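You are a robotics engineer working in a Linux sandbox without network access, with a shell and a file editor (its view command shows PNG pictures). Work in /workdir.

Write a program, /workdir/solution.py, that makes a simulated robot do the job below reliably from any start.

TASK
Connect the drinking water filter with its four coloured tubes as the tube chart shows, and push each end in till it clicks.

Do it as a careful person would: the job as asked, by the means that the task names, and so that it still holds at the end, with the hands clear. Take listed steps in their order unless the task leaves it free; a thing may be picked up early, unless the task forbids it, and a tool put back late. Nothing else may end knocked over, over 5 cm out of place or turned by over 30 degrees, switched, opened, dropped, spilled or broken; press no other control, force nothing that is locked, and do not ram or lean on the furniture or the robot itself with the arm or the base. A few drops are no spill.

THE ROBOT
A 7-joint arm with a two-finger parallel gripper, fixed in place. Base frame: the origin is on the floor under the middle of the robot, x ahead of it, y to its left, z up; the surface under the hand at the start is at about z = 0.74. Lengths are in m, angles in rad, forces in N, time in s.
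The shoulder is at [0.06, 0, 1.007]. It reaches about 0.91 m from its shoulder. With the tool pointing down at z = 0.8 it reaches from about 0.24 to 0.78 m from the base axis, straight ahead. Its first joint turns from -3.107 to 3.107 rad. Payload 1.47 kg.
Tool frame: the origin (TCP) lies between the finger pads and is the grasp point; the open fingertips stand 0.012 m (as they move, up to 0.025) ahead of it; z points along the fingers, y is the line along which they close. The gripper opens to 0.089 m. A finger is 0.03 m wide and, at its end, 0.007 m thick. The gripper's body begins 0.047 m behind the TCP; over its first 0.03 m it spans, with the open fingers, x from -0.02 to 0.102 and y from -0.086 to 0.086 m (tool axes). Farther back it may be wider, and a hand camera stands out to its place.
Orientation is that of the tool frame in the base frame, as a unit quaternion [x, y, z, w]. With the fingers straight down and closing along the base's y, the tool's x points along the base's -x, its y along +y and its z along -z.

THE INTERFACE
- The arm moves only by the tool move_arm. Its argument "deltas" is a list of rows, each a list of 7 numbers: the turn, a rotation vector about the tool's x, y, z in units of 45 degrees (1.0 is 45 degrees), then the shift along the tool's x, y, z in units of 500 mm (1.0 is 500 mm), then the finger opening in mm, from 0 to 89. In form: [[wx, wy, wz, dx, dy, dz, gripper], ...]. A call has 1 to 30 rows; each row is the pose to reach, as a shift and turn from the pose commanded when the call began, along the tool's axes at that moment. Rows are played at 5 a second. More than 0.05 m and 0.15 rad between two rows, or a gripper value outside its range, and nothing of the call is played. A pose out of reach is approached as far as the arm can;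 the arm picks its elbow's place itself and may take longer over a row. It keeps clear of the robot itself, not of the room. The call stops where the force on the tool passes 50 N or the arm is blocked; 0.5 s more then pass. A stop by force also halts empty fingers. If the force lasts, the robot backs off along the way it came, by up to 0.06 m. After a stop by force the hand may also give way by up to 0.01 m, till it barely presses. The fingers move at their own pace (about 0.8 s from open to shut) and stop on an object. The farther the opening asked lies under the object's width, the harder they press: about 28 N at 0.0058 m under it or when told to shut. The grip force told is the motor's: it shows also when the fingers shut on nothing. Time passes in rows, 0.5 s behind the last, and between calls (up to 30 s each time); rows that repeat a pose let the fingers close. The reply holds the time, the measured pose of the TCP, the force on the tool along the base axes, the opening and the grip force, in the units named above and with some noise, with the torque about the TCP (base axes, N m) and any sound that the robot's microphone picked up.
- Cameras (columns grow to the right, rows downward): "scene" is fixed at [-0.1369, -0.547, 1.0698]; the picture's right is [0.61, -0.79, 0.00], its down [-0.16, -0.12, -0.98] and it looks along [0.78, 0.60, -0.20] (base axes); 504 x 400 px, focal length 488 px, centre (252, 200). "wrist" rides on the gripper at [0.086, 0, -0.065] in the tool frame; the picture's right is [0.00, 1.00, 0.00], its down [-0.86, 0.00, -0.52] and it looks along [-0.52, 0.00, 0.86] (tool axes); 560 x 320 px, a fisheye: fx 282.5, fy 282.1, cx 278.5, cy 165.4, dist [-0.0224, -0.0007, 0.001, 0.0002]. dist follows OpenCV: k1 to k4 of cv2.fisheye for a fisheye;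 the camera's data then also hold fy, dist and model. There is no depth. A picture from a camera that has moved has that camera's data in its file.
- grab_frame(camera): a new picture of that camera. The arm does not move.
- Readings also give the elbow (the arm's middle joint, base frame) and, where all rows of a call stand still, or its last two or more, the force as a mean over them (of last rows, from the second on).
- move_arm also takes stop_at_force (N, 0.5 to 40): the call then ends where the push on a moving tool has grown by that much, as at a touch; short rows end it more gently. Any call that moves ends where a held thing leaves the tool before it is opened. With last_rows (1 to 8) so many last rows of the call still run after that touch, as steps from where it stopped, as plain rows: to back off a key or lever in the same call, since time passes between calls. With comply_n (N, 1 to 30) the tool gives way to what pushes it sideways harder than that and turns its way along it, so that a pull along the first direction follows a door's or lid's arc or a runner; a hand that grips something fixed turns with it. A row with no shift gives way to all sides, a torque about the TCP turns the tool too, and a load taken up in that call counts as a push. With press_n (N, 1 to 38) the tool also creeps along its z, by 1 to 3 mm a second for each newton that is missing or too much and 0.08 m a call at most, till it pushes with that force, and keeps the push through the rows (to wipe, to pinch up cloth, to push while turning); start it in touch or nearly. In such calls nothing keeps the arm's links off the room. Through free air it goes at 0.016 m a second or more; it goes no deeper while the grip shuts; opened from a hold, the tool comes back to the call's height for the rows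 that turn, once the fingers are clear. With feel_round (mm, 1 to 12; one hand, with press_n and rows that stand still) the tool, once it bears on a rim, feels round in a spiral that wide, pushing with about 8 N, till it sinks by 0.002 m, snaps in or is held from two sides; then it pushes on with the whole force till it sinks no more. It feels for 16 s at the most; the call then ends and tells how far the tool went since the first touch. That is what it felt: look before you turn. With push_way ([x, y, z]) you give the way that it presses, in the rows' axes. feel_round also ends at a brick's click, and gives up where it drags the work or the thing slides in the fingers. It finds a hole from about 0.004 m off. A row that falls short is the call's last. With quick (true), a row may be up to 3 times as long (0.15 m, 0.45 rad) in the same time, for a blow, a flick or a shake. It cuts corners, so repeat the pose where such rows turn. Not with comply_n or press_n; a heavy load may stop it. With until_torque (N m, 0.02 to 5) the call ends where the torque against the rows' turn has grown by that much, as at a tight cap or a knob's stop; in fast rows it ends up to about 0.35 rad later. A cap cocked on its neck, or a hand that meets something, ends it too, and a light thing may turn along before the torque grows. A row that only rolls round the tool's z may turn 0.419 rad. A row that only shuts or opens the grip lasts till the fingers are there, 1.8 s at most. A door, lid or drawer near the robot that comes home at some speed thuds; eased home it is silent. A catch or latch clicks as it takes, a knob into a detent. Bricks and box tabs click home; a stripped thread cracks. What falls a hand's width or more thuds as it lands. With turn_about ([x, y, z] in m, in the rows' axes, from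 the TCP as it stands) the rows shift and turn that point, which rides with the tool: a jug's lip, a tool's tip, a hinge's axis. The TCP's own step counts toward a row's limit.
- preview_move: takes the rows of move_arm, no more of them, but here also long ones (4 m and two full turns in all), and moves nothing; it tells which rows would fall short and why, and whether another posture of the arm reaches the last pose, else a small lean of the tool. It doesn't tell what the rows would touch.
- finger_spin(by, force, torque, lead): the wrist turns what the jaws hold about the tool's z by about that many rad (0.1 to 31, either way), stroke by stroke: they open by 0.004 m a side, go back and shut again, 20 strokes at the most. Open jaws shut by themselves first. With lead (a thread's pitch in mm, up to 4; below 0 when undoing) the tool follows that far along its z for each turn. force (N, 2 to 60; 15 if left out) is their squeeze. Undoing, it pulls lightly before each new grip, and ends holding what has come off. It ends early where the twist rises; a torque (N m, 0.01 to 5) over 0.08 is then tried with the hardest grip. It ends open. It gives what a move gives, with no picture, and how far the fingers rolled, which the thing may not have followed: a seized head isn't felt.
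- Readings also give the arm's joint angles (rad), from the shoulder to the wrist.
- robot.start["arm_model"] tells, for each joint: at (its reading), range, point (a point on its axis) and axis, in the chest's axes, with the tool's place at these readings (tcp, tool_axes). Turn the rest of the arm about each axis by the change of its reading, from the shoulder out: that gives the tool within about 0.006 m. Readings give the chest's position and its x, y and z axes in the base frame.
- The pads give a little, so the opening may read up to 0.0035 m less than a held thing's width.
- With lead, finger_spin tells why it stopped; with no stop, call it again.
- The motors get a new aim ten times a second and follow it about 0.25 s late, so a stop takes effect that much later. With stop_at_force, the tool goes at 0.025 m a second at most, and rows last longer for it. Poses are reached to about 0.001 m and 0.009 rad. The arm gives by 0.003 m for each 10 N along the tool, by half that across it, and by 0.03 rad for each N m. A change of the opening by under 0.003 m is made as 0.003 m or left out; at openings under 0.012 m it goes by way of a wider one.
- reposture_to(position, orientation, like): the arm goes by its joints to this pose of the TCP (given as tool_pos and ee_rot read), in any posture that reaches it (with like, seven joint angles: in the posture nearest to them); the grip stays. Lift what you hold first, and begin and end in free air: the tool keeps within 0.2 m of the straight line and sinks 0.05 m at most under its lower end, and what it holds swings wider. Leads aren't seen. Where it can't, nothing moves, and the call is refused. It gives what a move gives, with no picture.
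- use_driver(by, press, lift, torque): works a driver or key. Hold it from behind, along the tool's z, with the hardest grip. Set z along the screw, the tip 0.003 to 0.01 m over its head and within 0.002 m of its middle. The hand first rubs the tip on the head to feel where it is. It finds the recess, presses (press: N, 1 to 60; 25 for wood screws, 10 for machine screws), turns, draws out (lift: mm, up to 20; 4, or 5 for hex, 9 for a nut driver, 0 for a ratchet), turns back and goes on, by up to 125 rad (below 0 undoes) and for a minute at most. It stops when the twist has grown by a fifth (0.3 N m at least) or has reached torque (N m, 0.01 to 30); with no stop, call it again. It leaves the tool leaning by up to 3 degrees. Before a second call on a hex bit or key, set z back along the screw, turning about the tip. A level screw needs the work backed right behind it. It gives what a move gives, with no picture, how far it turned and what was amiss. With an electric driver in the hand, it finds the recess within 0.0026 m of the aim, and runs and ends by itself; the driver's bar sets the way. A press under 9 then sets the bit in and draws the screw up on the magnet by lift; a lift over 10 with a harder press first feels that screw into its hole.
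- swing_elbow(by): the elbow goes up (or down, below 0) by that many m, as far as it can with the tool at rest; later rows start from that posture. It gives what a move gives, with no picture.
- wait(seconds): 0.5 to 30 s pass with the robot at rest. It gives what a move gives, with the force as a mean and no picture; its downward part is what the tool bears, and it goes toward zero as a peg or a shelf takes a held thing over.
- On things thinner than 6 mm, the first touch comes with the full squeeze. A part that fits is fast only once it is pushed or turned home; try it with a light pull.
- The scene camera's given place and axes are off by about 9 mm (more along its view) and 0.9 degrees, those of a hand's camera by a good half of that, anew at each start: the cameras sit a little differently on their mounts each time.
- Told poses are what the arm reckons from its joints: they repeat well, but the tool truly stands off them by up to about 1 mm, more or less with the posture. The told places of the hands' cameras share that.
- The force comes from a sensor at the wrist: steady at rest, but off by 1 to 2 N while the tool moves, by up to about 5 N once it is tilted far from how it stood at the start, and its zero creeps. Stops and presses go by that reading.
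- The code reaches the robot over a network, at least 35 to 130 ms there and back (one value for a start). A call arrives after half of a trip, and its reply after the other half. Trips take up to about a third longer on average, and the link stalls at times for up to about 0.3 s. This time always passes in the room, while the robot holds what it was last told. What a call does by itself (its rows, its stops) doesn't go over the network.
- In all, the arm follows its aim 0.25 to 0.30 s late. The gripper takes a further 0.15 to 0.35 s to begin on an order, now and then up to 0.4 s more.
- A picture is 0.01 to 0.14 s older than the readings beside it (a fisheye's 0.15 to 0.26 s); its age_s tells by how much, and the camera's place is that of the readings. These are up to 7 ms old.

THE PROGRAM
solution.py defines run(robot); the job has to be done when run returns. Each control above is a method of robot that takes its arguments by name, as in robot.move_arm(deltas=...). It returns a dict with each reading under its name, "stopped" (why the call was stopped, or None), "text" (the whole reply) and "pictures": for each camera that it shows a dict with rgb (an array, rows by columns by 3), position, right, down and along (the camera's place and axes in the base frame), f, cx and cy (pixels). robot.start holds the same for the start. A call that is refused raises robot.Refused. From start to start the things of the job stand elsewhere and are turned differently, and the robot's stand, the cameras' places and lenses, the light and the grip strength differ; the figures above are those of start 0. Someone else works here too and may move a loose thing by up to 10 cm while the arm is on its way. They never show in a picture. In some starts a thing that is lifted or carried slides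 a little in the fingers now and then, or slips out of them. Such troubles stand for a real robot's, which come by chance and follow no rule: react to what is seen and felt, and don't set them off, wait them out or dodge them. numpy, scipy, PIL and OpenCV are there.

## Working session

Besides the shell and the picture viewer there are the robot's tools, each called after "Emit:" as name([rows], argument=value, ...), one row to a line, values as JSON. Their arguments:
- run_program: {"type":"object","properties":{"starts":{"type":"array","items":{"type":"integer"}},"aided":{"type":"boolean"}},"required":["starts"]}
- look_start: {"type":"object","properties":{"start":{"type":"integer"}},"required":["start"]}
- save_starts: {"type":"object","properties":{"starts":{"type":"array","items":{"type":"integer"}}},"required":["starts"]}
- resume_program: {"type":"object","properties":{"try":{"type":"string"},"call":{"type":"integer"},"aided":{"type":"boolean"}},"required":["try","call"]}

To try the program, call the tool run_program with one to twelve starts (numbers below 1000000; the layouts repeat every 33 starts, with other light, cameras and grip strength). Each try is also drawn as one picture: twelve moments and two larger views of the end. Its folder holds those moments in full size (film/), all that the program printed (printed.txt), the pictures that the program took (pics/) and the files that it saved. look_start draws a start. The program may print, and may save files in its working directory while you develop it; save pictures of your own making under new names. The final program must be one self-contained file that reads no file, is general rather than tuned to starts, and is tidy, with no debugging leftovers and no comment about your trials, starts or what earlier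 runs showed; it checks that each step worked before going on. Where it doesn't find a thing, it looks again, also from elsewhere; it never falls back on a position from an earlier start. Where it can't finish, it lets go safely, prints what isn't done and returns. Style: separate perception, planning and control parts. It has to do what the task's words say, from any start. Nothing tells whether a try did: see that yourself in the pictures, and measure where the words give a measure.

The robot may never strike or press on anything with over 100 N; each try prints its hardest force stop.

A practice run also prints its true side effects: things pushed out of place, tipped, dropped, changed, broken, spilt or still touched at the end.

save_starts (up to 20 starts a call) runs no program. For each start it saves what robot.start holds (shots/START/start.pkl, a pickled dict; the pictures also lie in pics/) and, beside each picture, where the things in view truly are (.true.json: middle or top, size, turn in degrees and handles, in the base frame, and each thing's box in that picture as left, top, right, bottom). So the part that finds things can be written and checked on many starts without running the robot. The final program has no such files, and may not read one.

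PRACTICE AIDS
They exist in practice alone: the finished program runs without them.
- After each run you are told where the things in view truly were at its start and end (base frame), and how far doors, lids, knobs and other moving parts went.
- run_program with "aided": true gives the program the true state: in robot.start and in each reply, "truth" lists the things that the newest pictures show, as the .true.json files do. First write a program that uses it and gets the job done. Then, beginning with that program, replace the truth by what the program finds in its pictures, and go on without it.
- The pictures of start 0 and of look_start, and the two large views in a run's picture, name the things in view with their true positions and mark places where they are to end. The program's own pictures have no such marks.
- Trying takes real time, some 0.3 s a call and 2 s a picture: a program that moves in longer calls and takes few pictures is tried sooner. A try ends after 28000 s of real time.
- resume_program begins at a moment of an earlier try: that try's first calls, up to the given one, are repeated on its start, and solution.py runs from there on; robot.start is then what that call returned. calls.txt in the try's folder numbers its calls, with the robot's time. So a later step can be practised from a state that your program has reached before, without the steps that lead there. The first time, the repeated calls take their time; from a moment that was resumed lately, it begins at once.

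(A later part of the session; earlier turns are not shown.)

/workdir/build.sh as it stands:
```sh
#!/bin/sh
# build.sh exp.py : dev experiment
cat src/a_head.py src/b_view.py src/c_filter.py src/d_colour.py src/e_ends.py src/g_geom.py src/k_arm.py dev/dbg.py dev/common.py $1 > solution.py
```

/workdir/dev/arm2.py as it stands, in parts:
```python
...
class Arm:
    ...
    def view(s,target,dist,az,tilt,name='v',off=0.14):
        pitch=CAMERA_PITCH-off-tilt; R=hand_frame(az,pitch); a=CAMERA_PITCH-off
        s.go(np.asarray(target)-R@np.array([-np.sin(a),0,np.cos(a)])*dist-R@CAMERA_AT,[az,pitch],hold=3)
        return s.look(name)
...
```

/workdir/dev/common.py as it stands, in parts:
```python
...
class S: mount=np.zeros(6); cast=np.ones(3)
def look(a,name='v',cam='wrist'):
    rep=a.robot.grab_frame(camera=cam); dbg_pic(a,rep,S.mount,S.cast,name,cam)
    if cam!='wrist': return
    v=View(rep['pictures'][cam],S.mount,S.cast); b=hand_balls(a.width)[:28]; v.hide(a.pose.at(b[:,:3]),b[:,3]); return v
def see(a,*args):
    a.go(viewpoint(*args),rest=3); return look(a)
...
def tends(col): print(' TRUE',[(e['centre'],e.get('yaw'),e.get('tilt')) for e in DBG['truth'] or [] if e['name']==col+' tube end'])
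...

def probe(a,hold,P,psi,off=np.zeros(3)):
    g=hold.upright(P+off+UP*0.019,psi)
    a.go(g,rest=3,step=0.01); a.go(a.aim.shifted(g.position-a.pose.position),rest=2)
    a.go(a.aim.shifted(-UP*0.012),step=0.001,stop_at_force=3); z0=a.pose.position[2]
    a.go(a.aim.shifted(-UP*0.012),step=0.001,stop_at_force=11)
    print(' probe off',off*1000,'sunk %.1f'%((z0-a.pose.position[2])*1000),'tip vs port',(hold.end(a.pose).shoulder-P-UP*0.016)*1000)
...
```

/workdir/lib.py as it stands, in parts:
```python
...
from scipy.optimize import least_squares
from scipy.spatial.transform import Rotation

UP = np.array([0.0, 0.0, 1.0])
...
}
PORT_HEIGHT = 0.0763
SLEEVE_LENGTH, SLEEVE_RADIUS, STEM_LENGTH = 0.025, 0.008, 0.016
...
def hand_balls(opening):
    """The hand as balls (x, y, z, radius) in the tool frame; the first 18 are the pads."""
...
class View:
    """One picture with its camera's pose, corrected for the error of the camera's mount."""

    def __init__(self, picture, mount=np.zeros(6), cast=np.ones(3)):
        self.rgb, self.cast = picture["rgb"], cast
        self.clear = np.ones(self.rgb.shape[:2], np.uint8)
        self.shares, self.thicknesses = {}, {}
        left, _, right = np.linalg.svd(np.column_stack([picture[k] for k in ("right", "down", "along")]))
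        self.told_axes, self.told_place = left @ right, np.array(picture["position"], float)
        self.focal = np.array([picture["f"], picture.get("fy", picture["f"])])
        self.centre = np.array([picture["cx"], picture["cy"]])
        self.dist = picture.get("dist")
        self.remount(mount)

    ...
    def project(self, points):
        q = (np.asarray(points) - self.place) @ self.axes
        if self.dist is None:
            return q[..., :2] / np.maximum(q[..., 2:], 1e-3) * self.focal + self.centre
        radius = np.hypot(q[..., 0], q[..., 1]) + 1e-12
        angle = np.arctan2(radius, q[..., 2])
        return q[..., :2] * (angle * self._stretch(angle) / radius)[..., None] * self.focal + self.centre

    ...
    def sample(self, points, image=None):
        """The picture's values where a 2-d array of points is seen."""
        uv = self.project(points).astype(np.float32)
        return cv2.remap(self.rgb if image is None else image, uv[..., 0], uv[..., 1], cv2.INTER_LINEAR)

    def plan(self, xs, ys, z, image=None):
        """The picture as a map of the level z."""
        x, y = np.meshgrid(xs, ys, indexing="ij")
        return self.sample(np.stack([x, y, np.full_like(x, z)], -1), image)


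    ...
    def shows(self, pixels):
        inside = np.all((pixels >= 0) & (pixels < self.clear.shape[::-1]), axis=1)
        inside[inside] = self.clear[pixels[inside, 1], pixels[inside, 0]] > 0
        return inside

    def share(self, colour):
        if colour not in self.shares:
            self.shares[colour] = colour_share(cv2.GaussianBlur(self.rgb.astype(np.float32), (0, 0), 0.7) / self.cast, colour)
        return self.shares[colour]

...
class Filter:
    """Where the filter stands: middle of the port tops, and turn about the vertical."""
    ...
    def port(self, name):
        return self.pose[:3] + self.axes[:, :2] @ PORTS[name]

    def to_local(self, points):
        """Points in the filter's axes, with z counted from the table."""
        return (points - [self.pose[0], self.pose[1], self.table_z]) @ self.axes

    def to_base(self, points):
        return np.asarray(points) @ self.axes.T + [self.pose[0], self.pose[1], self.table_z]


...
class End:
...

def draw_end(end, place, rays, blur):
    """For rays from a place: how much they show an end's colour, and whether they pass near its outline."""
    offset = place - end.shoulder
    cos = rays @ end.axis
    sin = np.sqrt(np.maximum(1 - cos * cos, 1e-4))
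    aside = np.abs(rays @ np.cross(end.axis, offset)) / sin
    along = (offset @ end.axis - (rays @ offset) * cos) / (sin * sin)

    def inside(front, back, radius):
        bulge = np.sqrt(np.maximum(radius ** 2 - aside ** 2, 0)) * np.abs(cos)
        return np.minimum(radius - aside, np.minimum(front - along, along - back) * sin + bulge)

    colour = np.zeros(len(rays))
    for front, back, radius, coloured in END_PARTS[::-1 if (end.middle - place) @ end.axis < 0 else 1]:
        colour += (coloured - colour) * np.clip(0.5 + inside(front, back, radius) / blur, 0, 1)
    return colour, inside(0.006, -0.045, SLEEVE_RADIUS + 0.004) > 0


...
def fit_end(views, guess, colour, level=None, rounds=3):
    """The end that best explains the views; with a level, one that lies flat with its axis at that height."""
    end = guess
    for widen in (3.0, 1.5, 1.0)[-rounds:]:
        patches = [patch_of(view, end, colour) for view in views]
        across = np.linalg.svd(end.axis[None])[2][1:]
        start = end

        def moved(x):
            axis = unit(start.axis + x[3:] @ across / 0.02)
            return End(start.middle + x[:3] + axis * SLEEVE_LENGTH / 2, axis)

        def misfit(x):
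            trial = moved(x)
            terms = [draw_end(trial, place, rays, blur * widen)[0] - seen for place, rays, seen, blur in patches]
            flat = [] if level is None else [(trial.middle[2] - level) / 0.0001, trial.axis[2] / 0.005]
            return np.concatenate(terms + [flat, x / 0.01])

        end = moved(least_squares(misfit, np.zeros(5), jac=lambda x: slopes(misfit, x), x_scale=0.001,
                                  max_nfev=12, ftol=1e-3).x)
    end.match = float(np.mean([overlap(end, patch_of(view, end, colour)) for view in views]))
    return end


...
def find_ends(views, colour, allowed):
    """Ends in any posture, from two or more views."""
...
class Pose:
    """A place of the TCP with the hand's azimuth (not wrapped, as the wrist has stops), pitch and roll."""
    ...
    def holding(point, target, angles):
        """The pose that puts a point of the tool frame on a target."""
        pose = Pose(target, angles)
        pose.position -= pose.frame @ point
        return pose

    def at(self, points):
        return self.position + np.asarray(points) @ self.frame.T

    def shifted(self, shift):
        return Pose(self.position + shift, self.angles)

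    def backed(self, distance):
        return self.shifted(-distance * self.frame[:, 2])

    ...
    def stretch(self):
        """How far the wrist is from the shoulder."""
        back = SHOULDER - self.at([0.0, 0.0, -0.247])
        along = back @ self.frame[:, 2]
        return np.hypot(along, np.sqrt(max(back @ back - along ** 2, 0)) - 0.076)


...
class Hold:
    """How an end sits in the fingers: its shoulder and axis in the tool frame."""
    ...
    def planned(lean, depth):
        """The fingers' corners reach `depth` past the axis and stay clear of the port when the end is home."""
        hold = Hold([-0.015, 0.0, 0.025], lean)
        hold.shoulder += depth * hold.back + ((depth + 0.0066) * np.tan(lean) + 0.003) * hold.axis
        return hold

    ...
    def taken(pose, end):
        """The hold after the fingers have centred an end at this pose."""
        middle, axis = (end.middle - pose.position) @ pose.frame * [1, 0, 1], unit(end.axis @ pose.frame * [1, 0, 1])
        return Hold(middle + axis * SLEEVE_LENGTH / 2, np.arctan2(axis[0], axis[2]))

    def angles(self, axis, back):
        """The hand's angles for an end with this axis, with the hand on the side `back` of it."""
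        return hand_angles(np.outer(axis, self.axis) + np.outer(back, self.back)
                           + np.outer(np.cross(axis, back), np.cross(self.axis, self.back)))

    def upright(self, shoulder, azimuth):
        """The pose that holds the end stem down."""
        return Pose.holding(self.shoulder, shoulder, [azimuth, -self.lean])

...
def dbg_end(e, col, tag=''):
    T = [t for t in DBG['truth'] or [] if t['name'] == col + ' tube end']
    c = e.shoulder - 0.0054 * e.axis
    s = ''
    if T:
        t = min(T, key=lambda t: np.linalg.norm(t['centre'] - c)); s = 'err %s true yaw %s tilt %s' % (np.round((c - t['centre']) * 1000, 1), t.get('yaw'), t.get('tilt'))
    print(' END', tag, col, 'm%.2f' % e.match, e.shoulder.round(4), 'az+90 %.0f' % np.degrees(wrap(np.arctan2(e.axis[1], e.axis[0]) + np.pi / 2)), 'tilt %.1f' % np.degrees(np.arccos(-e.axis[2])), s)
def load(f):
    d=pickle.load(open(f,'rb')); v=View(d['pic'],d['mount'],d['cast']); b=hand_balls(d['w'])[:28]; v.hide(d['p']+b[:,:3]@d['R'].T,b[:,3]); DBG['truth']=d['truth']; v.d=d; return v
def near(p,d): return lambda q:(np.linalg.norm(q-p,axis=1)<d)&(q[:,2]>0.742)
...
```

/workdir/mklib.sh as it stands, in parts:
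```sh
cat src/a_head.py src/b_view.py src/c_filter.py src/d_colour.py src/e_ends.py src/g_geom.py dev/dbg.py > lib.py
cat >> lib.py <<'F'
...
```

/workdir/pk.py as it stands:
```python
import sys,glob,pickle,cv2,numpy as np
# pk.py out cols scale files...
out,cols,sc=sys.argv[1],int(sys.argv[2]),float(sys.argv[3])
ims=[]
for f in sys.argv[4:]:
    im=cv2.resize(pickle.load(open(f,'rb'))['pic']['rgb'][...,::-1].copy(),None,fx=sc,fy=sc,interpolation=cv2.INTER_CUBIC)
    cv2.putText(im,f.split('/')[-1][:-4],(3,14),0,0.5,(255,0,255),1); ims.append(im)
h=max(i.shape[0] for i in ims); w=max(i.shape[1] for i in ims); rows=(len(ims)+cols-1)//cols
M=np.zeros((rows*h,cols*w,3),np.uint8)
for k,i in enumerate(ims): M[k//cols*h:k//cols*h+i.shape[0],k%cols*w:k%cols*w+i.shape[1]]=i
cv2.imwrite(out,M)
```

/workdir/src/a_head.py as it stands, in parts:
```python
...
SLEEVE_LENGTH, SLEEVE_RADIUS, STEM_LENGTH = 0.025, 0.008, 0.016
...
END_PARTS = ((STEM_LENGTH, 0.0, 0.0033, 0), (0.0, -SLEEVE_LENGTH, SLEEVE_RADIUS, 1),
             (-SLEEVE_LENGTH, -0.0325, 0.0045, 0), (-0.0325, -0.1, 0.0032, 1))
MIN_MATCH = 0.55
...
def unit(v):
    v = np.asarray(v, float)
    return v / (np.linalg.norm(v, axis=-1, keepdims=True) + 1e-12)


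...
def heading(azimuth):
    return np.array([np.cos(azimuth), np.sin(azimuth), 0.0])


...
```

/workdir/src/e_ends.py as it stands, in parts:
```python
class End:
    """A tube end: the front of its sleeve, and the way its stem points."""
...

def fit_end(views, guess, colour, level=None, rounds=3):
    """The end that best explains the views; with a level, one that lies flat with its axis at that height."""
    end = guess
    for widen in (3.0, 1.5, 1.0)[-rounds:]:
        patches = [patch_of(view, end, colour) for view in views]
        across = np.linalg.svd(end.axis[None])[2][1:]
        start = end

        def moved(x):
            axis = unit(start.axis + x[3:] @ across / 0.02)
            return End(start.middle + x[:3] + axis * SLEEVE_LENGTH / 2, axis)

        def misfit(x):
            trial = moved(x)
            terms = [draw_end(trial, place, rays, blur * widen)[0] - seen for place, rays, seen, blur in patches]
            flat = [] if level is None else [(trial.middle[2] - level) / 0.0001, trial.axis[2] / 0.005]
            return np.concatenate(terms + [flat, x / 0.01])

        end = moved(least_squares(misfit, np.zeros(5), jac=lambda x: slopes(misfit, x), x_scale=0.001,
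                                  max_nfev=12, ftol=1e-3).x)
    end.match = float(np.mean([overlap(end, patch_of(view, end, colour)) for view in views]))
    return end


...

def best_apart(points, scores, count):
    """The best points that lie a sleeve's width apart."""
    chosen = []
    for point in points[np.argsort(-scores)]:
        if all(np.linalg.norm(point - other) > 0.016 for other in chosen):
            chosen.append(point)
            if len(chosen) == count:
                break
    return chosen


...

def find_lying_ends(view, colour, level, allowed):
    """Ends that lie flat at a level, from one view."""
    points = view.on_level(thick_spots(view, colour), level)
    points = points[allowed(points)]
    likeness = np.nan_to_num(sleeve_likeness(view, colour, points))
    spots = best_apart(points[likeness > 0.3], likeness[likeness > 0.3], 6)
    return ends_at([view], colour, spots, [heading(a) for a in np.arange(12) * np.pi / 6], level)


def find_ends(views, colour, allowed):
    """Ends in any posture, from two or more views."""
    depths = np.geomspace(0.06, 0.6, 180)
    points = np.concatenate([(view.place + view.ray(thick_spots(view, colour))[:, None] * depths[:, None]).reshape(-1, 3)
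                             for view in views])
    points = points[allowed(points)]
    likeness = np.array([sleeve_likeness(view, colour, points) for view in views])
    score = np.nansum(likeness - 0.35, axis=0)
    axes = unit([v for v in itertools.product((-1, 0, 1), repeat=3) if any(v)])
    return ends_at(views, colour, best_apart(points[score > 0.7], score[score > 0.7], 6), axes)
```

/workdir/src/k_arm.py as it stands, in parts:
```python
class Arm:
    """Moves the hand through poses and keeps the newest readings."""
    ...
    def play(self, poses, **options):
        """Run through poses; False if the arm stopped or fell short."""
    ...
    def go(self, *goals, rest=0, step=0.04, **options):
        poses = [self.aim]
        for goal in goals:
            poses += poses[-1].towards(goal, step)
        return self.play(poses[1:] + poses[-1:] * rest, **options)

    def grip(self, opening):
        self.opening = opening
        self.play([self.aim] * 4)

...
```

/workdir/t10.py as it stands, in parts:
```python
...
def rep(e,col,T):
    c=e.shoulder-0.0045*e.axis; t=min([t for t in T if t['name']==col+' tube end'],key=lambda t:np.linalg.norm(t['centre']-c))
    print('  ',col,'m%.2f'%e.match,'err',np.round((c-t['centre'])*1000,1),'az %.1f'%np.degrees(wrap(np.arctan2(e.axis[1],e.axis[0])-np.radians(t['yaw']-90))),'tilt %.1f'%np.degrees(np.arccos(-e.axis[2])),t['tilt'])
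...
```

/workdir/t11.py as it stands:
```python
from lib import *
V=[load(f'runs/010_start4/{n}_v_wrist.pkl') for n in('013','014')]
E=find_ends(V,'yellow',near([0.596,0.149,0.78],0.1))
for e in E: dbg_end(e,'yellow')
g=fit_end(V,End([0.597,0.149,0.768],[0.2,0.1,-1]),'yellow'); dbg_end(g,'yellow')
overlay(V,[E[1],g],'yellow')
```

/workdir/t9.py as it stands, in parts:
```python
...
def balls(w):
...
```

View /workdir/viz/a.png

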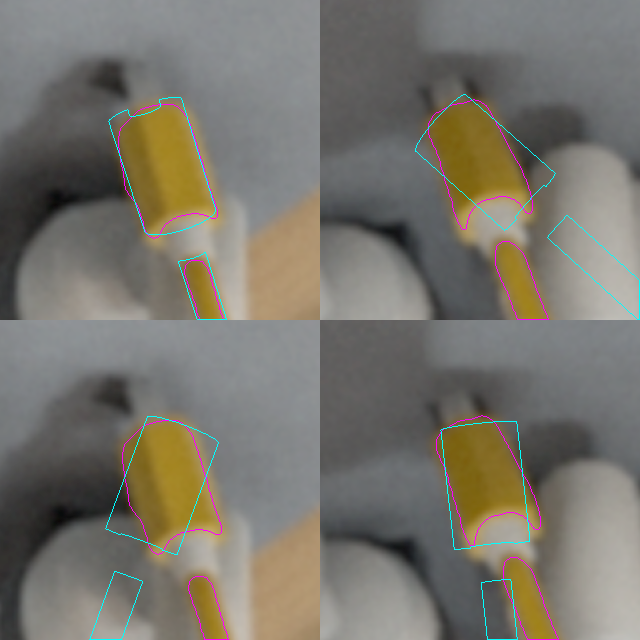

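```bash
cd /workdir && python3 - <<'E'
p='src/e_ends.py'; s=open(p).read()
a=s.index('def best_apart'); b=s.index('def find_lying_ends')
s=s[:a]+'''def best_apart(points, scores, gap, count):
    """The best of some points that lie a gap apart."""
    chosen = []
    while len(chosen) < count and len(points):
        chosen.append(points[scores.argmax()])
        far = np.linalg.norm(points - chosen[-1], axis=1) > gap
        points, scores = points[far], scores[far]
    return chosen


def likely_axes(views, colour, spot, axes):
    """The ways a stem may point from a spot: colour runs on behind it as a tube, and stops ahead."""
    offsets = np.array([-0.042, -0.036, -0.03, -0.025, -0.008, 0.008, 0.021, 0.027])
    weights = np.array([0.5, 1.0, 1.0, 1.0, 1.0, 1.0, -0.7, -0.7])
    points = spot + axes[:, None] * offsets[:, None]
    score = sum(view.sample(points, cv2.GaussianBlur(view.share(colour), (0, 0), 2.0)) @ weights for view in views)
    return best_apart(axes, score, 0.4, 3)


def ends_at(views, colour, spots, axes, level=None):
    """The ends that fit at these spots, the best first."""
    ends = []
    for spot in spots:
        seeing = [view for view in views if view.shows(np.rint(view.project(spot[None])).astype(int))[0]]
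        ends += [fit_end(seeing, End(spot + axis * SLEEVE_LENGTH / 2, axis), colour, level)
                 for axis in likely_axes(seeing, colour, spot, axes)]
    distinct = []
    for end in sorted(ends, key=lambda end: -end.match):
        if end.match > MIN_MATCH and all(np.linalg.norm(end.middle - e.middle) > 0.015 for e in distinct):
            distinct.append(end)
    return distinct


'''+s[b:]
s=s.replace("likeness[likeness > 0.3], 6)","likeness[likeness > 0.3], 0.016, 6)").replace("score[score > 0.7], 6)","score[score > 0.7], 0.016, 6)")
s=s.replace("[heading(a) for a in np.arange(12) * np.pi / 6]","np.array([heading(a) for a in np.arange(0, 6.28, 0.07)])")
s=s.replace("axes = unit([v for v in itertools.product((-1, 0, 1), repeat=3) if any(v)])","axes = unit([v for v in itertools.product(range(-8, 9), repeat=3) if np.abs(v).max() == 8])")
s=s.replace("def fit_end(views, guess, colour, level=None, rounds=3):","def fit_end(views, guess, colour, level=None):").replace("(3.0, 1.5, 1.0)[-rounds:]","(3.0, 1.5, 1.0)")
open(p,'w').write(s)
p='src/a_head.py'; s=open(p).read()
s=s.replace("(-SLEEVE_LENGTH, -0.0325, 0.0045, 0), (-0.0325","(-SLEEVE_LENGTH, -0.0285, 0.0055, 0), (-0.0285, -0.0325, 0.0043, 0), (-0.0325")
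open(p,'w').write(s)
E
sh mklib.sh; sed -i 's/e.shoulder-0.0045/e.shoulder-0.0054/' t10.py; sed -i 's/^g=.*//; s/\[E\[1\],g\]/E/' t11.py; time python3 t11.py; python3 t10.py
```

```text
 END  yellow m0.87 [0.5455 0.1308 0.8175] az+90 17 tilt 1.7 err [0.4 1.  0.9] true yaw -142.0 tilt 1
 END  yellow m0.85 [0.5946 0.1467 0.769 ] az+90 -71 tilt 16.5 err [ 0.  -1.8  0.2] true yaw -152.0 tilt 16
search 0.45 [0.555 0.005 0.816 0.052]
cal 23 0.19 0.33 [ 4.2 -0.2 -9.5 -0.1 -0.5  5.8] [0.5482 0.0055 0.8162 0.0315]
[1.0183 1.     0.9701]
view 0
   yellow m0.79 err [-0.6  1.2  0.3] az -1.0 tilt 90.0 90
   yellow m0.76 err [-1.1  2.9  0.3] az -0.8 tilt 90.0 90
   blue m0.60 err [0.2 2.5 0.3] az -0.9 tilt 90.0 90
   blue m0.58 err [-0.7  2.3  0.3] az -2.3 tilt 90.0 90
view 1
view 2
   red m0.90 err [-0.3  1.2  0.3] az 1.1 tilt 90.0 90
   green m0.85 err [-0.3  0.6  0.3] az -0.2 tilt 90.0 90
   green m0.82 err [-0.5  0.7  0.3] az -0.7 tilt 90.0 90
view 3
   red m0.80 err [-0.6 -1.9  0.3] az 1.3 tilt 90.0 90
   red m0.80 err [-0.4 -1.2  0.3] az 2.0 tilt 90.0 90
   green m0.82 err [-0.6 -0.4  0.3] az -0.1 tilt 90.0 90
   green m0.75 err [-0.9 -0.8  0.3] az 0.8 tilt 90.0 90
   yellow m0.77 err [-0.2  0.   0.3] az -1.0 tilt 90.0 90
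   yellow m0.74 err [-0.4  1.6  0.3] az -0.8 tilt 90.0 90
   blue m0.67 err [0.6 0.8 0.3] az -0.0 tilt 90.0 90
   blue m0.61 err [0.3 0.7 0.3] az -0.9 tilt 90.0 90
view 4
   yellow m0.80 err [ 0.2 -1.3  0.3] az 1.1 tilt 90.0 90
   yellow m0.77 err [ 0.2 -0.7  0.3] az 1.7 tilt 90.0 90
   blue m0.83 err [ 0.7 -0.8  0.3] az 0.7 tilt 90.0 90
   blue m0.81 err [ 0.2 -1.   0.3] az 0.4 tilt 90.0 90
view 5
   red m0.64 err [ 2.  -6.   0.3] az 7.1 tilt 90.0 90
   green m0.73 err [ 0.6 -3.7  0.3] az 4.7 tilt 90.0 90
0.01279449462890625
0.023348569869995117
   yellow m0.79 err [ 0.9 -4.1  6. ] az 5.3 tilt 98.4 90
   yellow m0.76 err [ 2.  -3.8  5.9] az 1.5 tilt 91.2 90
0.5583491325378418
0.34609556198120117
real	0m1.167s
user	0m1.459s
sys	0m0.080s
```

View /workdir/viz/a.png

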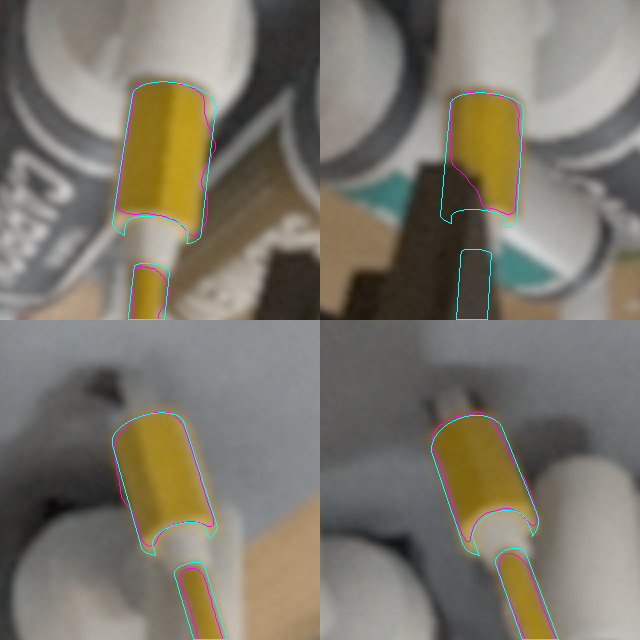

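```bash
cd /workdir && python3 - <<'E'
p='src/e_ends.py'; s=open(p).read()
s=s.replace('def draw_end(end, place, rays, blur):','def draw_end(end, place, rays, blur, spread=0.0):')
s=s.replace('np.clip(0.5 + inside(front, back, radius) / blur, 0, 1)','np.clip(0.5 + (inside(front, back, radius) + edge) / blur, 0, 1)')
s=s.replace('''        colour += (coloured''','''        edge = spread if coloured else -spread
        colour += (coloured''')
s=s.replace('x[3:] @ across','x[3:5] @ across').replace('blur * widen)[0]','blur * widen, x[5])[0]').replace('[flat, x / 0.01]','[flat, x / 0.01, [x[5] / 0.001]]').replace('np.zeros(5)','np.zeros(6)')
open(p,'w').write(s)
p='src/a_head.py'; s=open(p).read()
s=s.replace("from scipy.spatial.transform","from scipy.spatial import cKDTree\nfrom scipy.spatial.transform")
open(p,'w').write(s)
E
cat > src/h_room.py <<'E'

def arch(first, second, length):
    """Points along a tube of this length that runs between two ends."""
    a, b = (end.shoulder - 0.033 * end.axis for end in (first, second))
    t = np.linspace(0, 1, 40)[:, None]
    for reach in np.arange(0.02, 0.3, 0.01):
        points = (1 - t) ** 3 * a + 3 * (1 - t) * t * ((1 - t) * (a - reach * first.axis) + t * (b - reach * second.axis)) + t ** 3 * b
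        if np.linalg.norm(np.diff(points, axis=0), axis=1).sum() > length:
            break
    return points


class Room:
    """What the hand has to keep off: solid things, and the tubes, which give way."""

    def __init__(self, filter_, ends=(), tubes=()):
        self.filter = filter_
        self.sleeves = np.array([end.shoulder - d * end.axis for end in ends for d in (0.003, 0.013, 0.023)]).reshape(-1, 3)
        self.tubes = cKDTree(np.concatenate([np.zeros((1, 3)), *tubes]))

    def solid(self, points):
        """Distance from the table, the filter, the sleeves and the chart."""
        x, y, z = np.moveaxis(self.filter.to_local(points), -1, 0)
        row, mirrored, side = x - np.clip(np.rint(x / 0.072), -1, 1) * 0.072, x * np.sign(y) + 0.072, np.abs(y)

        def outside(*gaps):
            return np.sqrt(sum(np.maximum(gap, 0) ** 2 for gap in gaps))

        parts = [z, outside(np.abs(x) - 0.112, side - 0.215, z - BOARD_HEIGHT),
                 outside(np.hypot(row, z - 0.045) - 0.027, side - 0.108),
                 outside(np.hypot(row, side - 0.125) - 0.0105, z - PORT_HEIGHT),
                 outside(np.hypot(mirrored, side - 0.185) - 0.0105, z - PORT_HEIGHT),
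                 outside(np.abs(mirrored) - 0.014, np.abs(side - 0.192) - 0.021, z - 0.042),
                 outside(0.94 * (0.135 - x) + 0.34 * z, side - 0.27, z - 0.28)]
        parts += [np.linalg.norm(points - sleeve, axis=-1) - 0.009 for sleeve in self.sleeves]
        return np.min(parts, axis=0)

    def gaps(self, poses, balls):
        """For each pose and ball: its gap to the solid things, and to the tubes."""
        centres = np.array([pose.at(balls[:, :3]) for pose in poses])
        return self.solid(centres) - balls[:, 3], self.tubes.query(centres, distance_upper_bound=0.1)[0] - 0.0035 - balls[:, 3]

E
sed -i 's/^PORT_HEIGHT = 0.0763/PORT_HEIGHT, BOARD_HEIGHT = 0.0763, 0.012/' src/a_head.py
sed -i 's#src/g_geom.py#src/g_geom.py src/h_room.py#' mklib.sh build.sh; sh mklib.sh
cat > t12.py <<'E'
from lib import *
r=np.radians
V=[load(f'runs/010_start4/{n}_v_wrist.pkl') for n in('013','014')]
F=Filter([0.5483,0.0055,0.8161,0.0313])
E=find_ends(V,'yellow',near([0.596,0.149,0.78],0.1))
for e in E: dbg_end(e,'yellow')
plug,e=sorted(E,key=lambda e:-e.shoulder[2])
room=Room(F,[plug],[arch(plug,e,0.37)[:-6]]); print(arch(plug,e,0.37)[:,2].max())
for lean in(25,32,40):
  for az in range(30,180,15):
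    h=Hold.planned(r(lean),0.008); back=unit(heading(r(az))-e.axis*(e.axis@heading(r(az))))
    g=Pose.holding(h.shoulder,e.shoulder,h.angles(e.axis,back))
    s,t=room.gaps([g,g.backed(0.02),g.backed(0.05)],hand_balls(0.03))
    print(lean,az,np.degrees(g.angles).round(),'pads %.1f rest %.1f tube %.1f'%(s[:,:18].min()*1000,s[:,18:].min()*1000,t.min()*1000),s[0].argmin(),'%.2f'%g.stretch())
E
python3 t12.py
```

```text
 END  yellow m0.86 [0.5453 0.1312 0.817 ] az+90 -161 tilt 1.4 err [0.3 1.1 0.4] true yaw -142.0 tilt 1
 END  yellow m0.85 [0.5945 0.1471 0.769 ] az+90 -73 tilt 16.3 err [-0.  -1.4  0.2] true yaw -152.0 tilt 16
0.9966910368718975
25 30 [ 33. -41.   5.] pads -3.5 rest -50.0 tube 30.2 34 0.68
25 45 [ 51. -39.  10.] pads -3.5 rest -43.4 tube 29.1 34 0.67
25 60 [ 68. -36.  14.] pads -3.5 rest -11.1 tube 27.6 34 0.65
25 75 [ 84. -32.  17.] pads -3.5 rest 8.4 tube 25.8 9 0.62
25 90 [ 99. -28.  18.] pads -2.0 rest 13.0 tube 23.9 9 0.60
25 105 [113. -24.  18.] pads 2.7 rest 17.1 tube 22.0 9 0.57
25 120 [126. -20.  17.] pads 7.4 rest 14.7 tube 15.2 9 0.53
25 135 [139. -17.  15.] pads 11.9 rest 3.5 tube -0.6 22 0.50
25 150 [153. -14.  12.] pads 11.1 rest -1.3 tube -9.2 21 0.48
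25 165 [167. -11.   9.] pads 6.6 rest 1.4 tube -11.3 21 0.45
32 30 [ 34. -48.   6.] pads -3.5 rest -50.0 tube 41.6 33 0.71
32 45 [ 53. -46.  11.] pads -3.5 rest -50.0 tube 40.5 34 0.69
32 60 [ 71. -43.  16.] pads -3.5 rest -18.3 tube 39.1 34 0.67
32 75 [ 87. -39.  18.] pads -3.5 rest 10.3 tube 37.4 9 0.64
32 90 [101. -35.  19.] pads -1.7 rest 16.0 tube 35.5 9 0.61
32 105 [115. -31.  19.] pads 3.0 rest 20.0 tube 33.6 9 0.57
32 120 [128. -27.  18.] pads 7.7 rest 17.8 tube 21.0 9 0.53
32 135 [141. -23.  16.] pads 12.1 rest 4.1 tube 4.0 22 0.49
32 150 [155. -20.  13.] pads 10.7 rest -5.0 tube -11.3 21 0.46
32 165 [168. -18.   9.] pads 6.3 rest -5.6 tube -12.5 21 0.43
40 30 [ 36. -56.   7.] pads -3.5 rest -50.0 tube 54.0 32 0.74
40 45 [ 56. -54.  13.] pads -3.5 rest -50.0 tube 53.0 33 0.72
40 60 [ 74. -50.  18.] pads -3.5 rest -23.7 tube 51.6 33 0.69
40 75 [ 90. -47.  21.] pads -3.5 rest 5.7 tube 50.0 9 0.66
40 90 [105. -43.  22.] pads -1.4 rest 18.1 tube 48.1 9 0.62
40 105 [118. -39.  21.] pads 3.3 rest 23.0 tube 43.6 9 0.57
40 120 [131. -35.  19.] pads 7.9 rest 19.0 tube 27.0 9 0.53
40 135 [144. -31.  17.] pads 11.8 rest 6.8 tube 9.1 22 0.48
40 150 [157. -28.  14.] pads 10.2 rest -6.9 tube -8.4 21 0.44
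40 165 [169. -26.  10.] pads 5.7 rest -13.1 tube -9.7 35 0.40
```

```bash
cd /workdir && tail -3 runs/010_start4/calls.txt; python3 - <<'E'
s=open('dev/common.py').read()
s=s[:s.index('def probe')]+'''
def way(a): return [float(x) for x in -UP@a.aim.frame]
def height(a,hold,P): return (hold.end(a.pose).shoulder-P)*1000
def insert(a,hold,P,psi):
    g=hold.upright(P+UP*0.021,psi)
    a.go(g,rest=2,step=0.015)
    a.go(a.aim.shifted(-UP*0.016),step=0.002,stop_at_force=3); print(' touch',height(a,hold,P))
    a.play([a.aim]*3,press_n=13,feel_round=6,push_way=way(a)); print(' felt',height(a,hold,P))
    if height(a,hold,P)[2]>13: return False
    for k in range(8):
        a.go(a.aim.shifted(-UP*0.005+a.force*[1,1,0]*0.0001),step=0.0025,rest=1)
        h=height(a,hold,P); print(' push',h)
        if h[2]<2 and a.force[2]>20 or a.force[2]>40: break
    a.go(a.pose,rest=1)
    return True
'''
open('dev/common.py','w').write(s)
E
cat > dev/e5.py <<'E'
def run(robot):
    a=Arm(robot)
    S.mount=np.array([4.2,-0.3,-9.4,-0.3,-0.3,5.8])/1000; S.cast=np.array([1.019,1,0.97]); F=Filter([0.5483,0.0055,0.8161,0.0313])
    col='yellow'; a.opening=0.03
    X=np.array([0.597,0.149,0.78])
    V=[see(a,X,0.2,r(85),r(50)),see(a,X,0.2,r(135),r(50))]
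    E=find_ends(V,col,near(X,0.035)); e=E[0]; dbg_end(e,col)
    hold=Hold.planned(r(32),0.008); back=unit(heading(r(122))-e.axis*(e.axis@heading(r(122))))
    g=Pose.holding(hold.shoulder,e.shoulder,hold.angles(e.axis,back))
    a.go(g.backed(0.05),rest=3); V.append(look(a,'pre')); e=fit_end(V,e,col); dbg_end(e,col,'3')
    g=Pose.holding(hold.shoulder,e.shoulder,hold.angles(e.axis,unit(back-e.axis*(e.axis@back))))
    a.go(g,step=0.015,rest=2); hold=Hold.taken(a.pose,e); a.grip(0); print(hold.shoulder,np.degrees(hold.lean))
    a.go(a.aim.shifted([0,0.02,0.06]),hold.upright(F.to_base([0.06,0.16,0.17]),r(130)),rest=2); look(a,'held'); dbg_end(hold.end(a.pose),col,'held'); look(a,'a','scene')
    a.go(hold.upright(F.to_base([0.06,0.03,0.18]),r(160)),rest=2); look(a,'b','scene')
    P=F.port('SEDIMENT OUT'); psi=r(170)
    a.go(hold.upright(P+UP*0.07,psi),rest=2); look(a,'c','scene'); look(a,'held'); dbg_end(hold.end(a.pose),col,'held'); tends(col)
    insert(a,hold,P,psi); look(a,'d','scene')
    a.grip(0.03); a.go(a.aim.backed(0.08),a.aim.backed(0.08).shifted([-0.1,0,0.03]),rest=2); look(a,'e','scene'); look(a,'out'); tends(col)
E
sh build.sh dev/e5.py
```

```text
58 97.0 s grab_frame
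59 99.8 s move_arm
60 99.9 s grab_frame
```

Emit:
resume_program(try="010_start4", call=60, aided=true)

```text
start 4: the program ran to its end; ended at 145 s after 31 calls; force stops 0; side effects: purifier yellow tube is still touched; picture: runs/011_start4/film.png
truly, at the start (base frame, m): red tube middle [0.544, -0.366, 0.744]; red tube end middle [0.444, -0.369, 0.747], turned -76.0 degrees; red tube end middle [0.455, -0.411, 0.747], turned -76.0 degrees; yellow tube middle [0.586, 0.316, 0.744]; yellow tube end middle [0.457, 0.296, 0.747], turned -72.0 degrees; yellow tube end middle [0.471, 0.255, 0.747], turned -71.0 degrees; green tube middle [0.491, -0.244, 0.744]; green tube end middle [0.363, -0.225, 0.747], turned -89.0 degrees; green tube end middle [0.364, -0.269, 0.747], turned -89.0 degrees; blue tube middle [0.477, 0.349, 0.744]; blue tube end middle [0.38, 0.372, 0.747], turned -90.0 degrees; blue tube end middle [0.379, 0.328, 0.747], turned -91.0 degrees; drinking water filter middle [0.549, 0.005, 0.778], turned -88.0 degrees
truly, at the end (base frame, m): red tube middle [0.544, -0.366, 0.744]; red tube end middle [0.444, -0.369, 0.747], turned -76.0 degrees; red tube end middle [0.455, -0.411, 0.747], turned -76.0 degrees; yellow tube middle [0.474, -0.055, 0.904]; yellow tube end middle [0.517, -0.161, 0.827], turned -136.0 degrees; yellow tube end middle [0.518, 0.099, 0.824], turned -163.0 degrees; green tube middle [0.472, -0.252, 0.744]; green tube end middle [0.345, -0.227, 0.747], turned -92.0 degrees; green tube end middle [0.343, -0.272, 0.747], turned -91.0 degrees; blue tube middle [0.477, 0.349, 0.744]; blue tube end middle [0.38, 0.372, 0.747], turned -90.0 degrees; blue tube end middle [0.379, 0.328,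 0.747], turned -91.0 degrees; drinking water filter middle [0.484, -0.021, 0.781], turned -106.0 degrees; tube chart middle [0.825, 0.039, 0.873], turned -91.0 degrees
[-0.7  2.5 10.9] F [-0.4, 5.6, -0.5] T [-0.26, -0.07, -0.4] w 0.0167 q [-0.8  0.3  0.5  2.3 -0.9  0.1 -2.5] el 1.27 stopped in row 6: the force on the tool changed by as much as was asked; the commanded pose now lies on the row's line, as far along as the tool got
 touch [-0.6711  2.3968 15.8697]
   t=130.9 [ 0.6063 -0.1152  0.8515] [166 -34   1] err [ 1.2 -3.8 -5.5] F [-0.8, 3.2, 1.5] T [-0.11, -0.08, -0.22] w 0.0167 q [-0.6  0.3  0.3  2.3 -1.1  0.  -2.2] el 1.27 the tool went since the first touch: [0.0006, -0.0033, -0.005] stopped in row 3: it sank and bears again, or is held from two sides; the commanded pose is now the measured one
 felt [ 0.8679 -3.0983 10.914 ]
   t=132.3 [ 0.6057 -0.1152  0.8509] [166 -34   1] err [-0.5 -0.3  4.4] F [-5.1, 3.6, 9.6] T [-0.15, -0.08, -0.24] w 0.0167 q [-0.6  0.3  0.2  2.3 -1.2  0.  -2.1] el 1.27
 push [ 0.4125 -3.1743 10.4414]
   t=133.8 [ 0.6061 -0.1152  0.846 ] [166 -34   1] err [ 0.4 -0.7  4.5] F [-3.1, 2.4, 8.4] T [-0.17, -0.12, -0.21] w 0.0167 q [-0.5  0.3  0.2  2.2 -1.2 -0.  -2.1] el 1.27
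 push [ 0.8591 -3.1784  5.5785]
   t=135.2 [ 0.6059 -0.1151  0.8457] [166 -35   1] err [ 0.5 -0.8  9.2] F [-7.6, 3.4, 17.5] T [-0.2, -0.12, -0.24] w 0.0167 q [-0.5  0.3  0.1  2.2 -1.3 -0.  -2. ] el 1.27
 push [ 0.8026 -3.1541  5.4072]
   t=136.6 [ 0.606  -0.1151  0.8448] [166 -35   1] err [ 1.4 -1.2 13.3] F [-8.7, 2.8, 22.4] T [-0.2, -0.22, -0.21] w 0.0167 q [-0.5  0.3  0.1  2.2 -1.3 -0.  -1.9] el 1.27
 push [ 1.0454 -3.2295  4.637 ]
   t=138.0 [ 0.6062 -0.1153  0.8436] [166 -36   1] err [ 2.4 -1.6 17.1] F [-8.2, 2.9, 27.5] T [-0.24, -0.28, -0.23] w 0.0167 q [-0.4  0.3  0.1  2.2 -1.4 -0.  -1.9] el 1.27
 push [ 1.5005 -3.4622  3.6504]
   t=139.4 [ 0.6068 -0.1155  0.8385] [166 -36   1] err [ 3.9 -2.1 17. ] F [-6.5, 3.0, 25.9] T [-0.28, -0.39, -0.21] w 0.0167 q [-0.4  0.3  0.   2.2 -1.5 -0.  -1.8] el 1.27 heard: snap
 push [ 2.154  -3.6436 -1.4101]
   t=140.4 [ 0.6067 -0.1154  0.8385] [166 -36   1] err [-0.1  0.1  0. ] F [-0.7, 3.0, 2.1] T [-0.1, -0.07, -0.17] w 0.0167 q [-0.4  0.3  0.   2.2 -1.5 -0.  -1.7] el 1.27
   t=142.3 [ 0.6063 -0.114   0.8353] [167 -36   1] err [-0.5  1.5 -3.2] F [1.5, 3.7, -0.6] T [-0.15, 0.06, -0.11] w 0.0293 q [-0.4  0.3  0.   2.2 -1.5 -0.1 -1.7] el 1.27
   t=144.7 [ 0.4618 -0.1037  0.9321] [167 -36   1] err [-0.  -0.6 -1.4] F [-0.4, 0.5, 0.0] T [-0.04, -0.06, -0.04] w 0.0296 q [-0.2 -0.4 -0.   2.9 -0.1  0.1 -3.1] el 1.30
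 TRUE [([0.517, -0.161, 0.827], -136.0, 2), ([0.518, 0.099, 0.824], -163.0, 2)]
```

```bash
cd /workdir && d=$(ls -d runs/* | tail -1); echo $d; cut -c1-260 $d/printed.txt | sed 's/ el [0-9.]*//; s/the commanded.*//' | head -14; python3 pk.py viz/a.png 3 0.9 $d/*scene.pkl $d/*out_wrist.pkl
```

```text
runs/011_start4
   t=101.7 [0.6015 0.1961 0.8893] [ 85 -27   0] err [ 0.4  0.1 -0.1] F [-0.5, -0.2, -0.2] T [0.02, -0.06, 0.02] w 0.0315 q [ 0.   0.8  0.8  1.3 -0.8  1.6 -0.6]
   t=104.6 [0.5631 0.1828 0.8893] [135 -27   0] err [-0.6  0.5 -0.1] F [-0.6, 0.3, 0.0] T [-0.03, -0.07, 0.0] w 0.0315 q [-0.4  0.4  1.   2.  -1.   1.  -1.2]
 END  yellow m0.84 [0.5946 0.1477 0.7695] az+90 -72 tilt 16.5 err [ 0.1 -0.8  0.7] true yaw -152.0 tilt 16
   t=107.1 [0.5901 0.1919 0.8374] [131 -27  18] err [-0.1  0.1  0. ] F [-0.8, -0.2, -0.2] T [0.03, -0.09, 0.05] w 0.0315 q [-0.   0.8  0.8  1.5 -1.   1.5 -1.2]
 END 3 yellow m0.86 [0.5945 0.1481 0.7697] az+90 -74 tilt 16.5 err [-0.  -0.5  0.9] true yaw -152.0 tilt 16
   t=109.1 [0.5919 0.1661 0.7951] [130 -26  18] err [-0.4  0.7 -0.3] F [-0.6, -0.2, 0.0] T [0.04, -0.06, 0.03] w 0.0315 q [-0.1  0.8  0.8  1.6 -1.   1.4 -1.2]
   t=111.1 [0.5919 0.1661 0.7951] [130 -26  18] err [-0.4  0.7 -0.3] F [-0.6, -0.1, 0.0] T [0.03, -0.07, 0.03] w 0.0167 q [-0.1  0.8  0.8  1.6 -1.   1.4 -1.2]
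[-0.0026  0.      0.0311] 32.063363967793194
   t=113.3 [0.5912 0.1822 0.9345] [130 -32   0] err [-0.   0.6 -0.3] F [-0.5, 0.2, -0.3] T [0.0, -0.06, 0.01] w 0.0167 q [-0.3  0.4  1.   1.8 -1.   1.2 -1.2]
 END held yellow m0.00 [0.6031 0.1679 0.9094] az+90 -83 tilt 0.3 err [ 0.1 -0.1  0.8] true yaw -144.0 tilt 0
   t=115.5 [0.5901 0.044  0.9449] [160 -32   0] err [0.3 0.2 0.1] F [-0.4, 0.8, -0.4] T [-0.06, -0.06, -0.06] w 0.0167 q [-0.9 -0.   1.   2.3 -0.6  0.4 -2.2]
   t=117.6 [ 0.6039 -0.1046  0.9101] [169 -33   0] err [-1.9  9.3 -1. ] F [0.0, 15.9, -5.5] T [-0.52, -0.39, -1.09] w 0.0167 q [-1.1  0.2  0.9  2.3 -0.5  0.2 -2.7]
 END held yellow m0.00 [ 0.6225 -0.1083  0.8852] az+90 55 tilt 0.6 err [ 0.4 -0.3  0.6] true yaw -105.0 tilt 1
 TRUE [([0.622, -0.108, 0.89], -105.0, 1), ([0.544, 0.127, 0.822], -143.0, 3)]
```

View /workdir/viz/a.png

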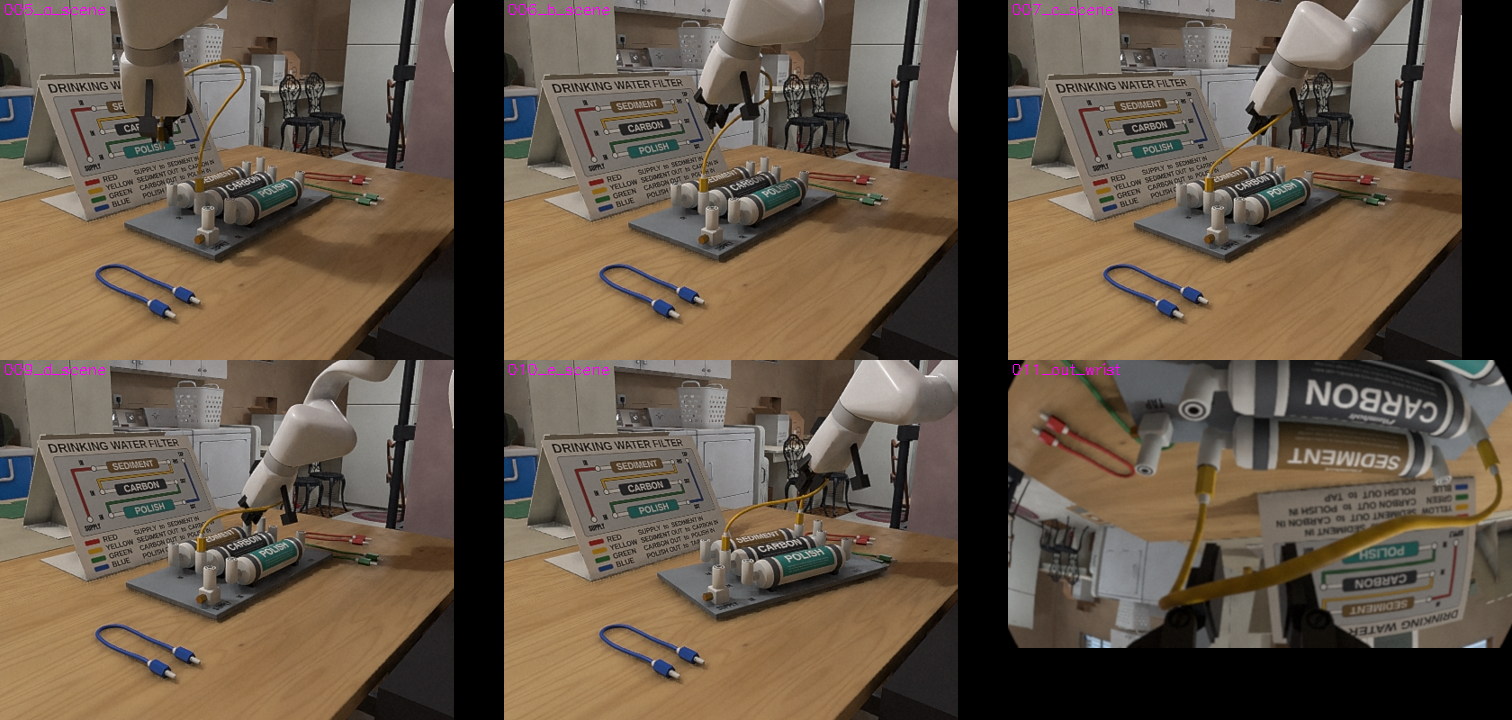

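```bash
cd /workdir && python3 - <<'E'
import re,glob
from lib import *
rows=[]
for f in glob.glob('runs/0[01]*/printed.txt'):
    for l in open(f):
        m=re.match(r'\s+t=\S+ \[([^]]*)\] \[([^]]*)\] err.* q \[([^]]*)\]',l)
        if m:
            p,a,q=[np.array(g.split(),float) for g in m.groups()]; rows.append((Pose(p,np.radians(a)).stretch(),q[3]))
rows=np.array(sorted(rows)); print(rows[::len(rows)//14].T, rows[:3].T)
ims=[]
for s in range(0,33,3):
    st=pickle.load(open(f'shots/{s}/start.pkl','rb')); 
    im=View(st['pictures']['wrist']).plan(np.arange(0.7,0.0,-0.004),np.arange(0.7,-0.7,-0.004),0.74)[...,::-1].copy()
    for x in(0.2,0.3): cv2.line(im,(0,int((0.7-x)/0.004)),(349,int((0.7-x)/0.004)),(255,0,255),1)
    ims.append(im)
ims.append(0*ims[0])
cv2.imwrite('viz/a.png',np.vstack([np.hstack(ims[i:i+4]) for i in(0,4,8)]))
E
```

```text
[[0.2232 0.2714 0.3443 0.3544 0.3622 0.3773 0.3783 0.3796 0.3802 0.3804 0.3827 0.4227 0.466  0.5706 0.5952 0.6475]
 [2.9    2.5    2.4    2.2    2.3    2.2    2.2    2.2    2.2    2.2    2.2    2.1    1.9    1.3    1.2    0.4   ]] [[0.2232 0.242  0.246 ]
 [2.9    2.7    2.6   ]]
```

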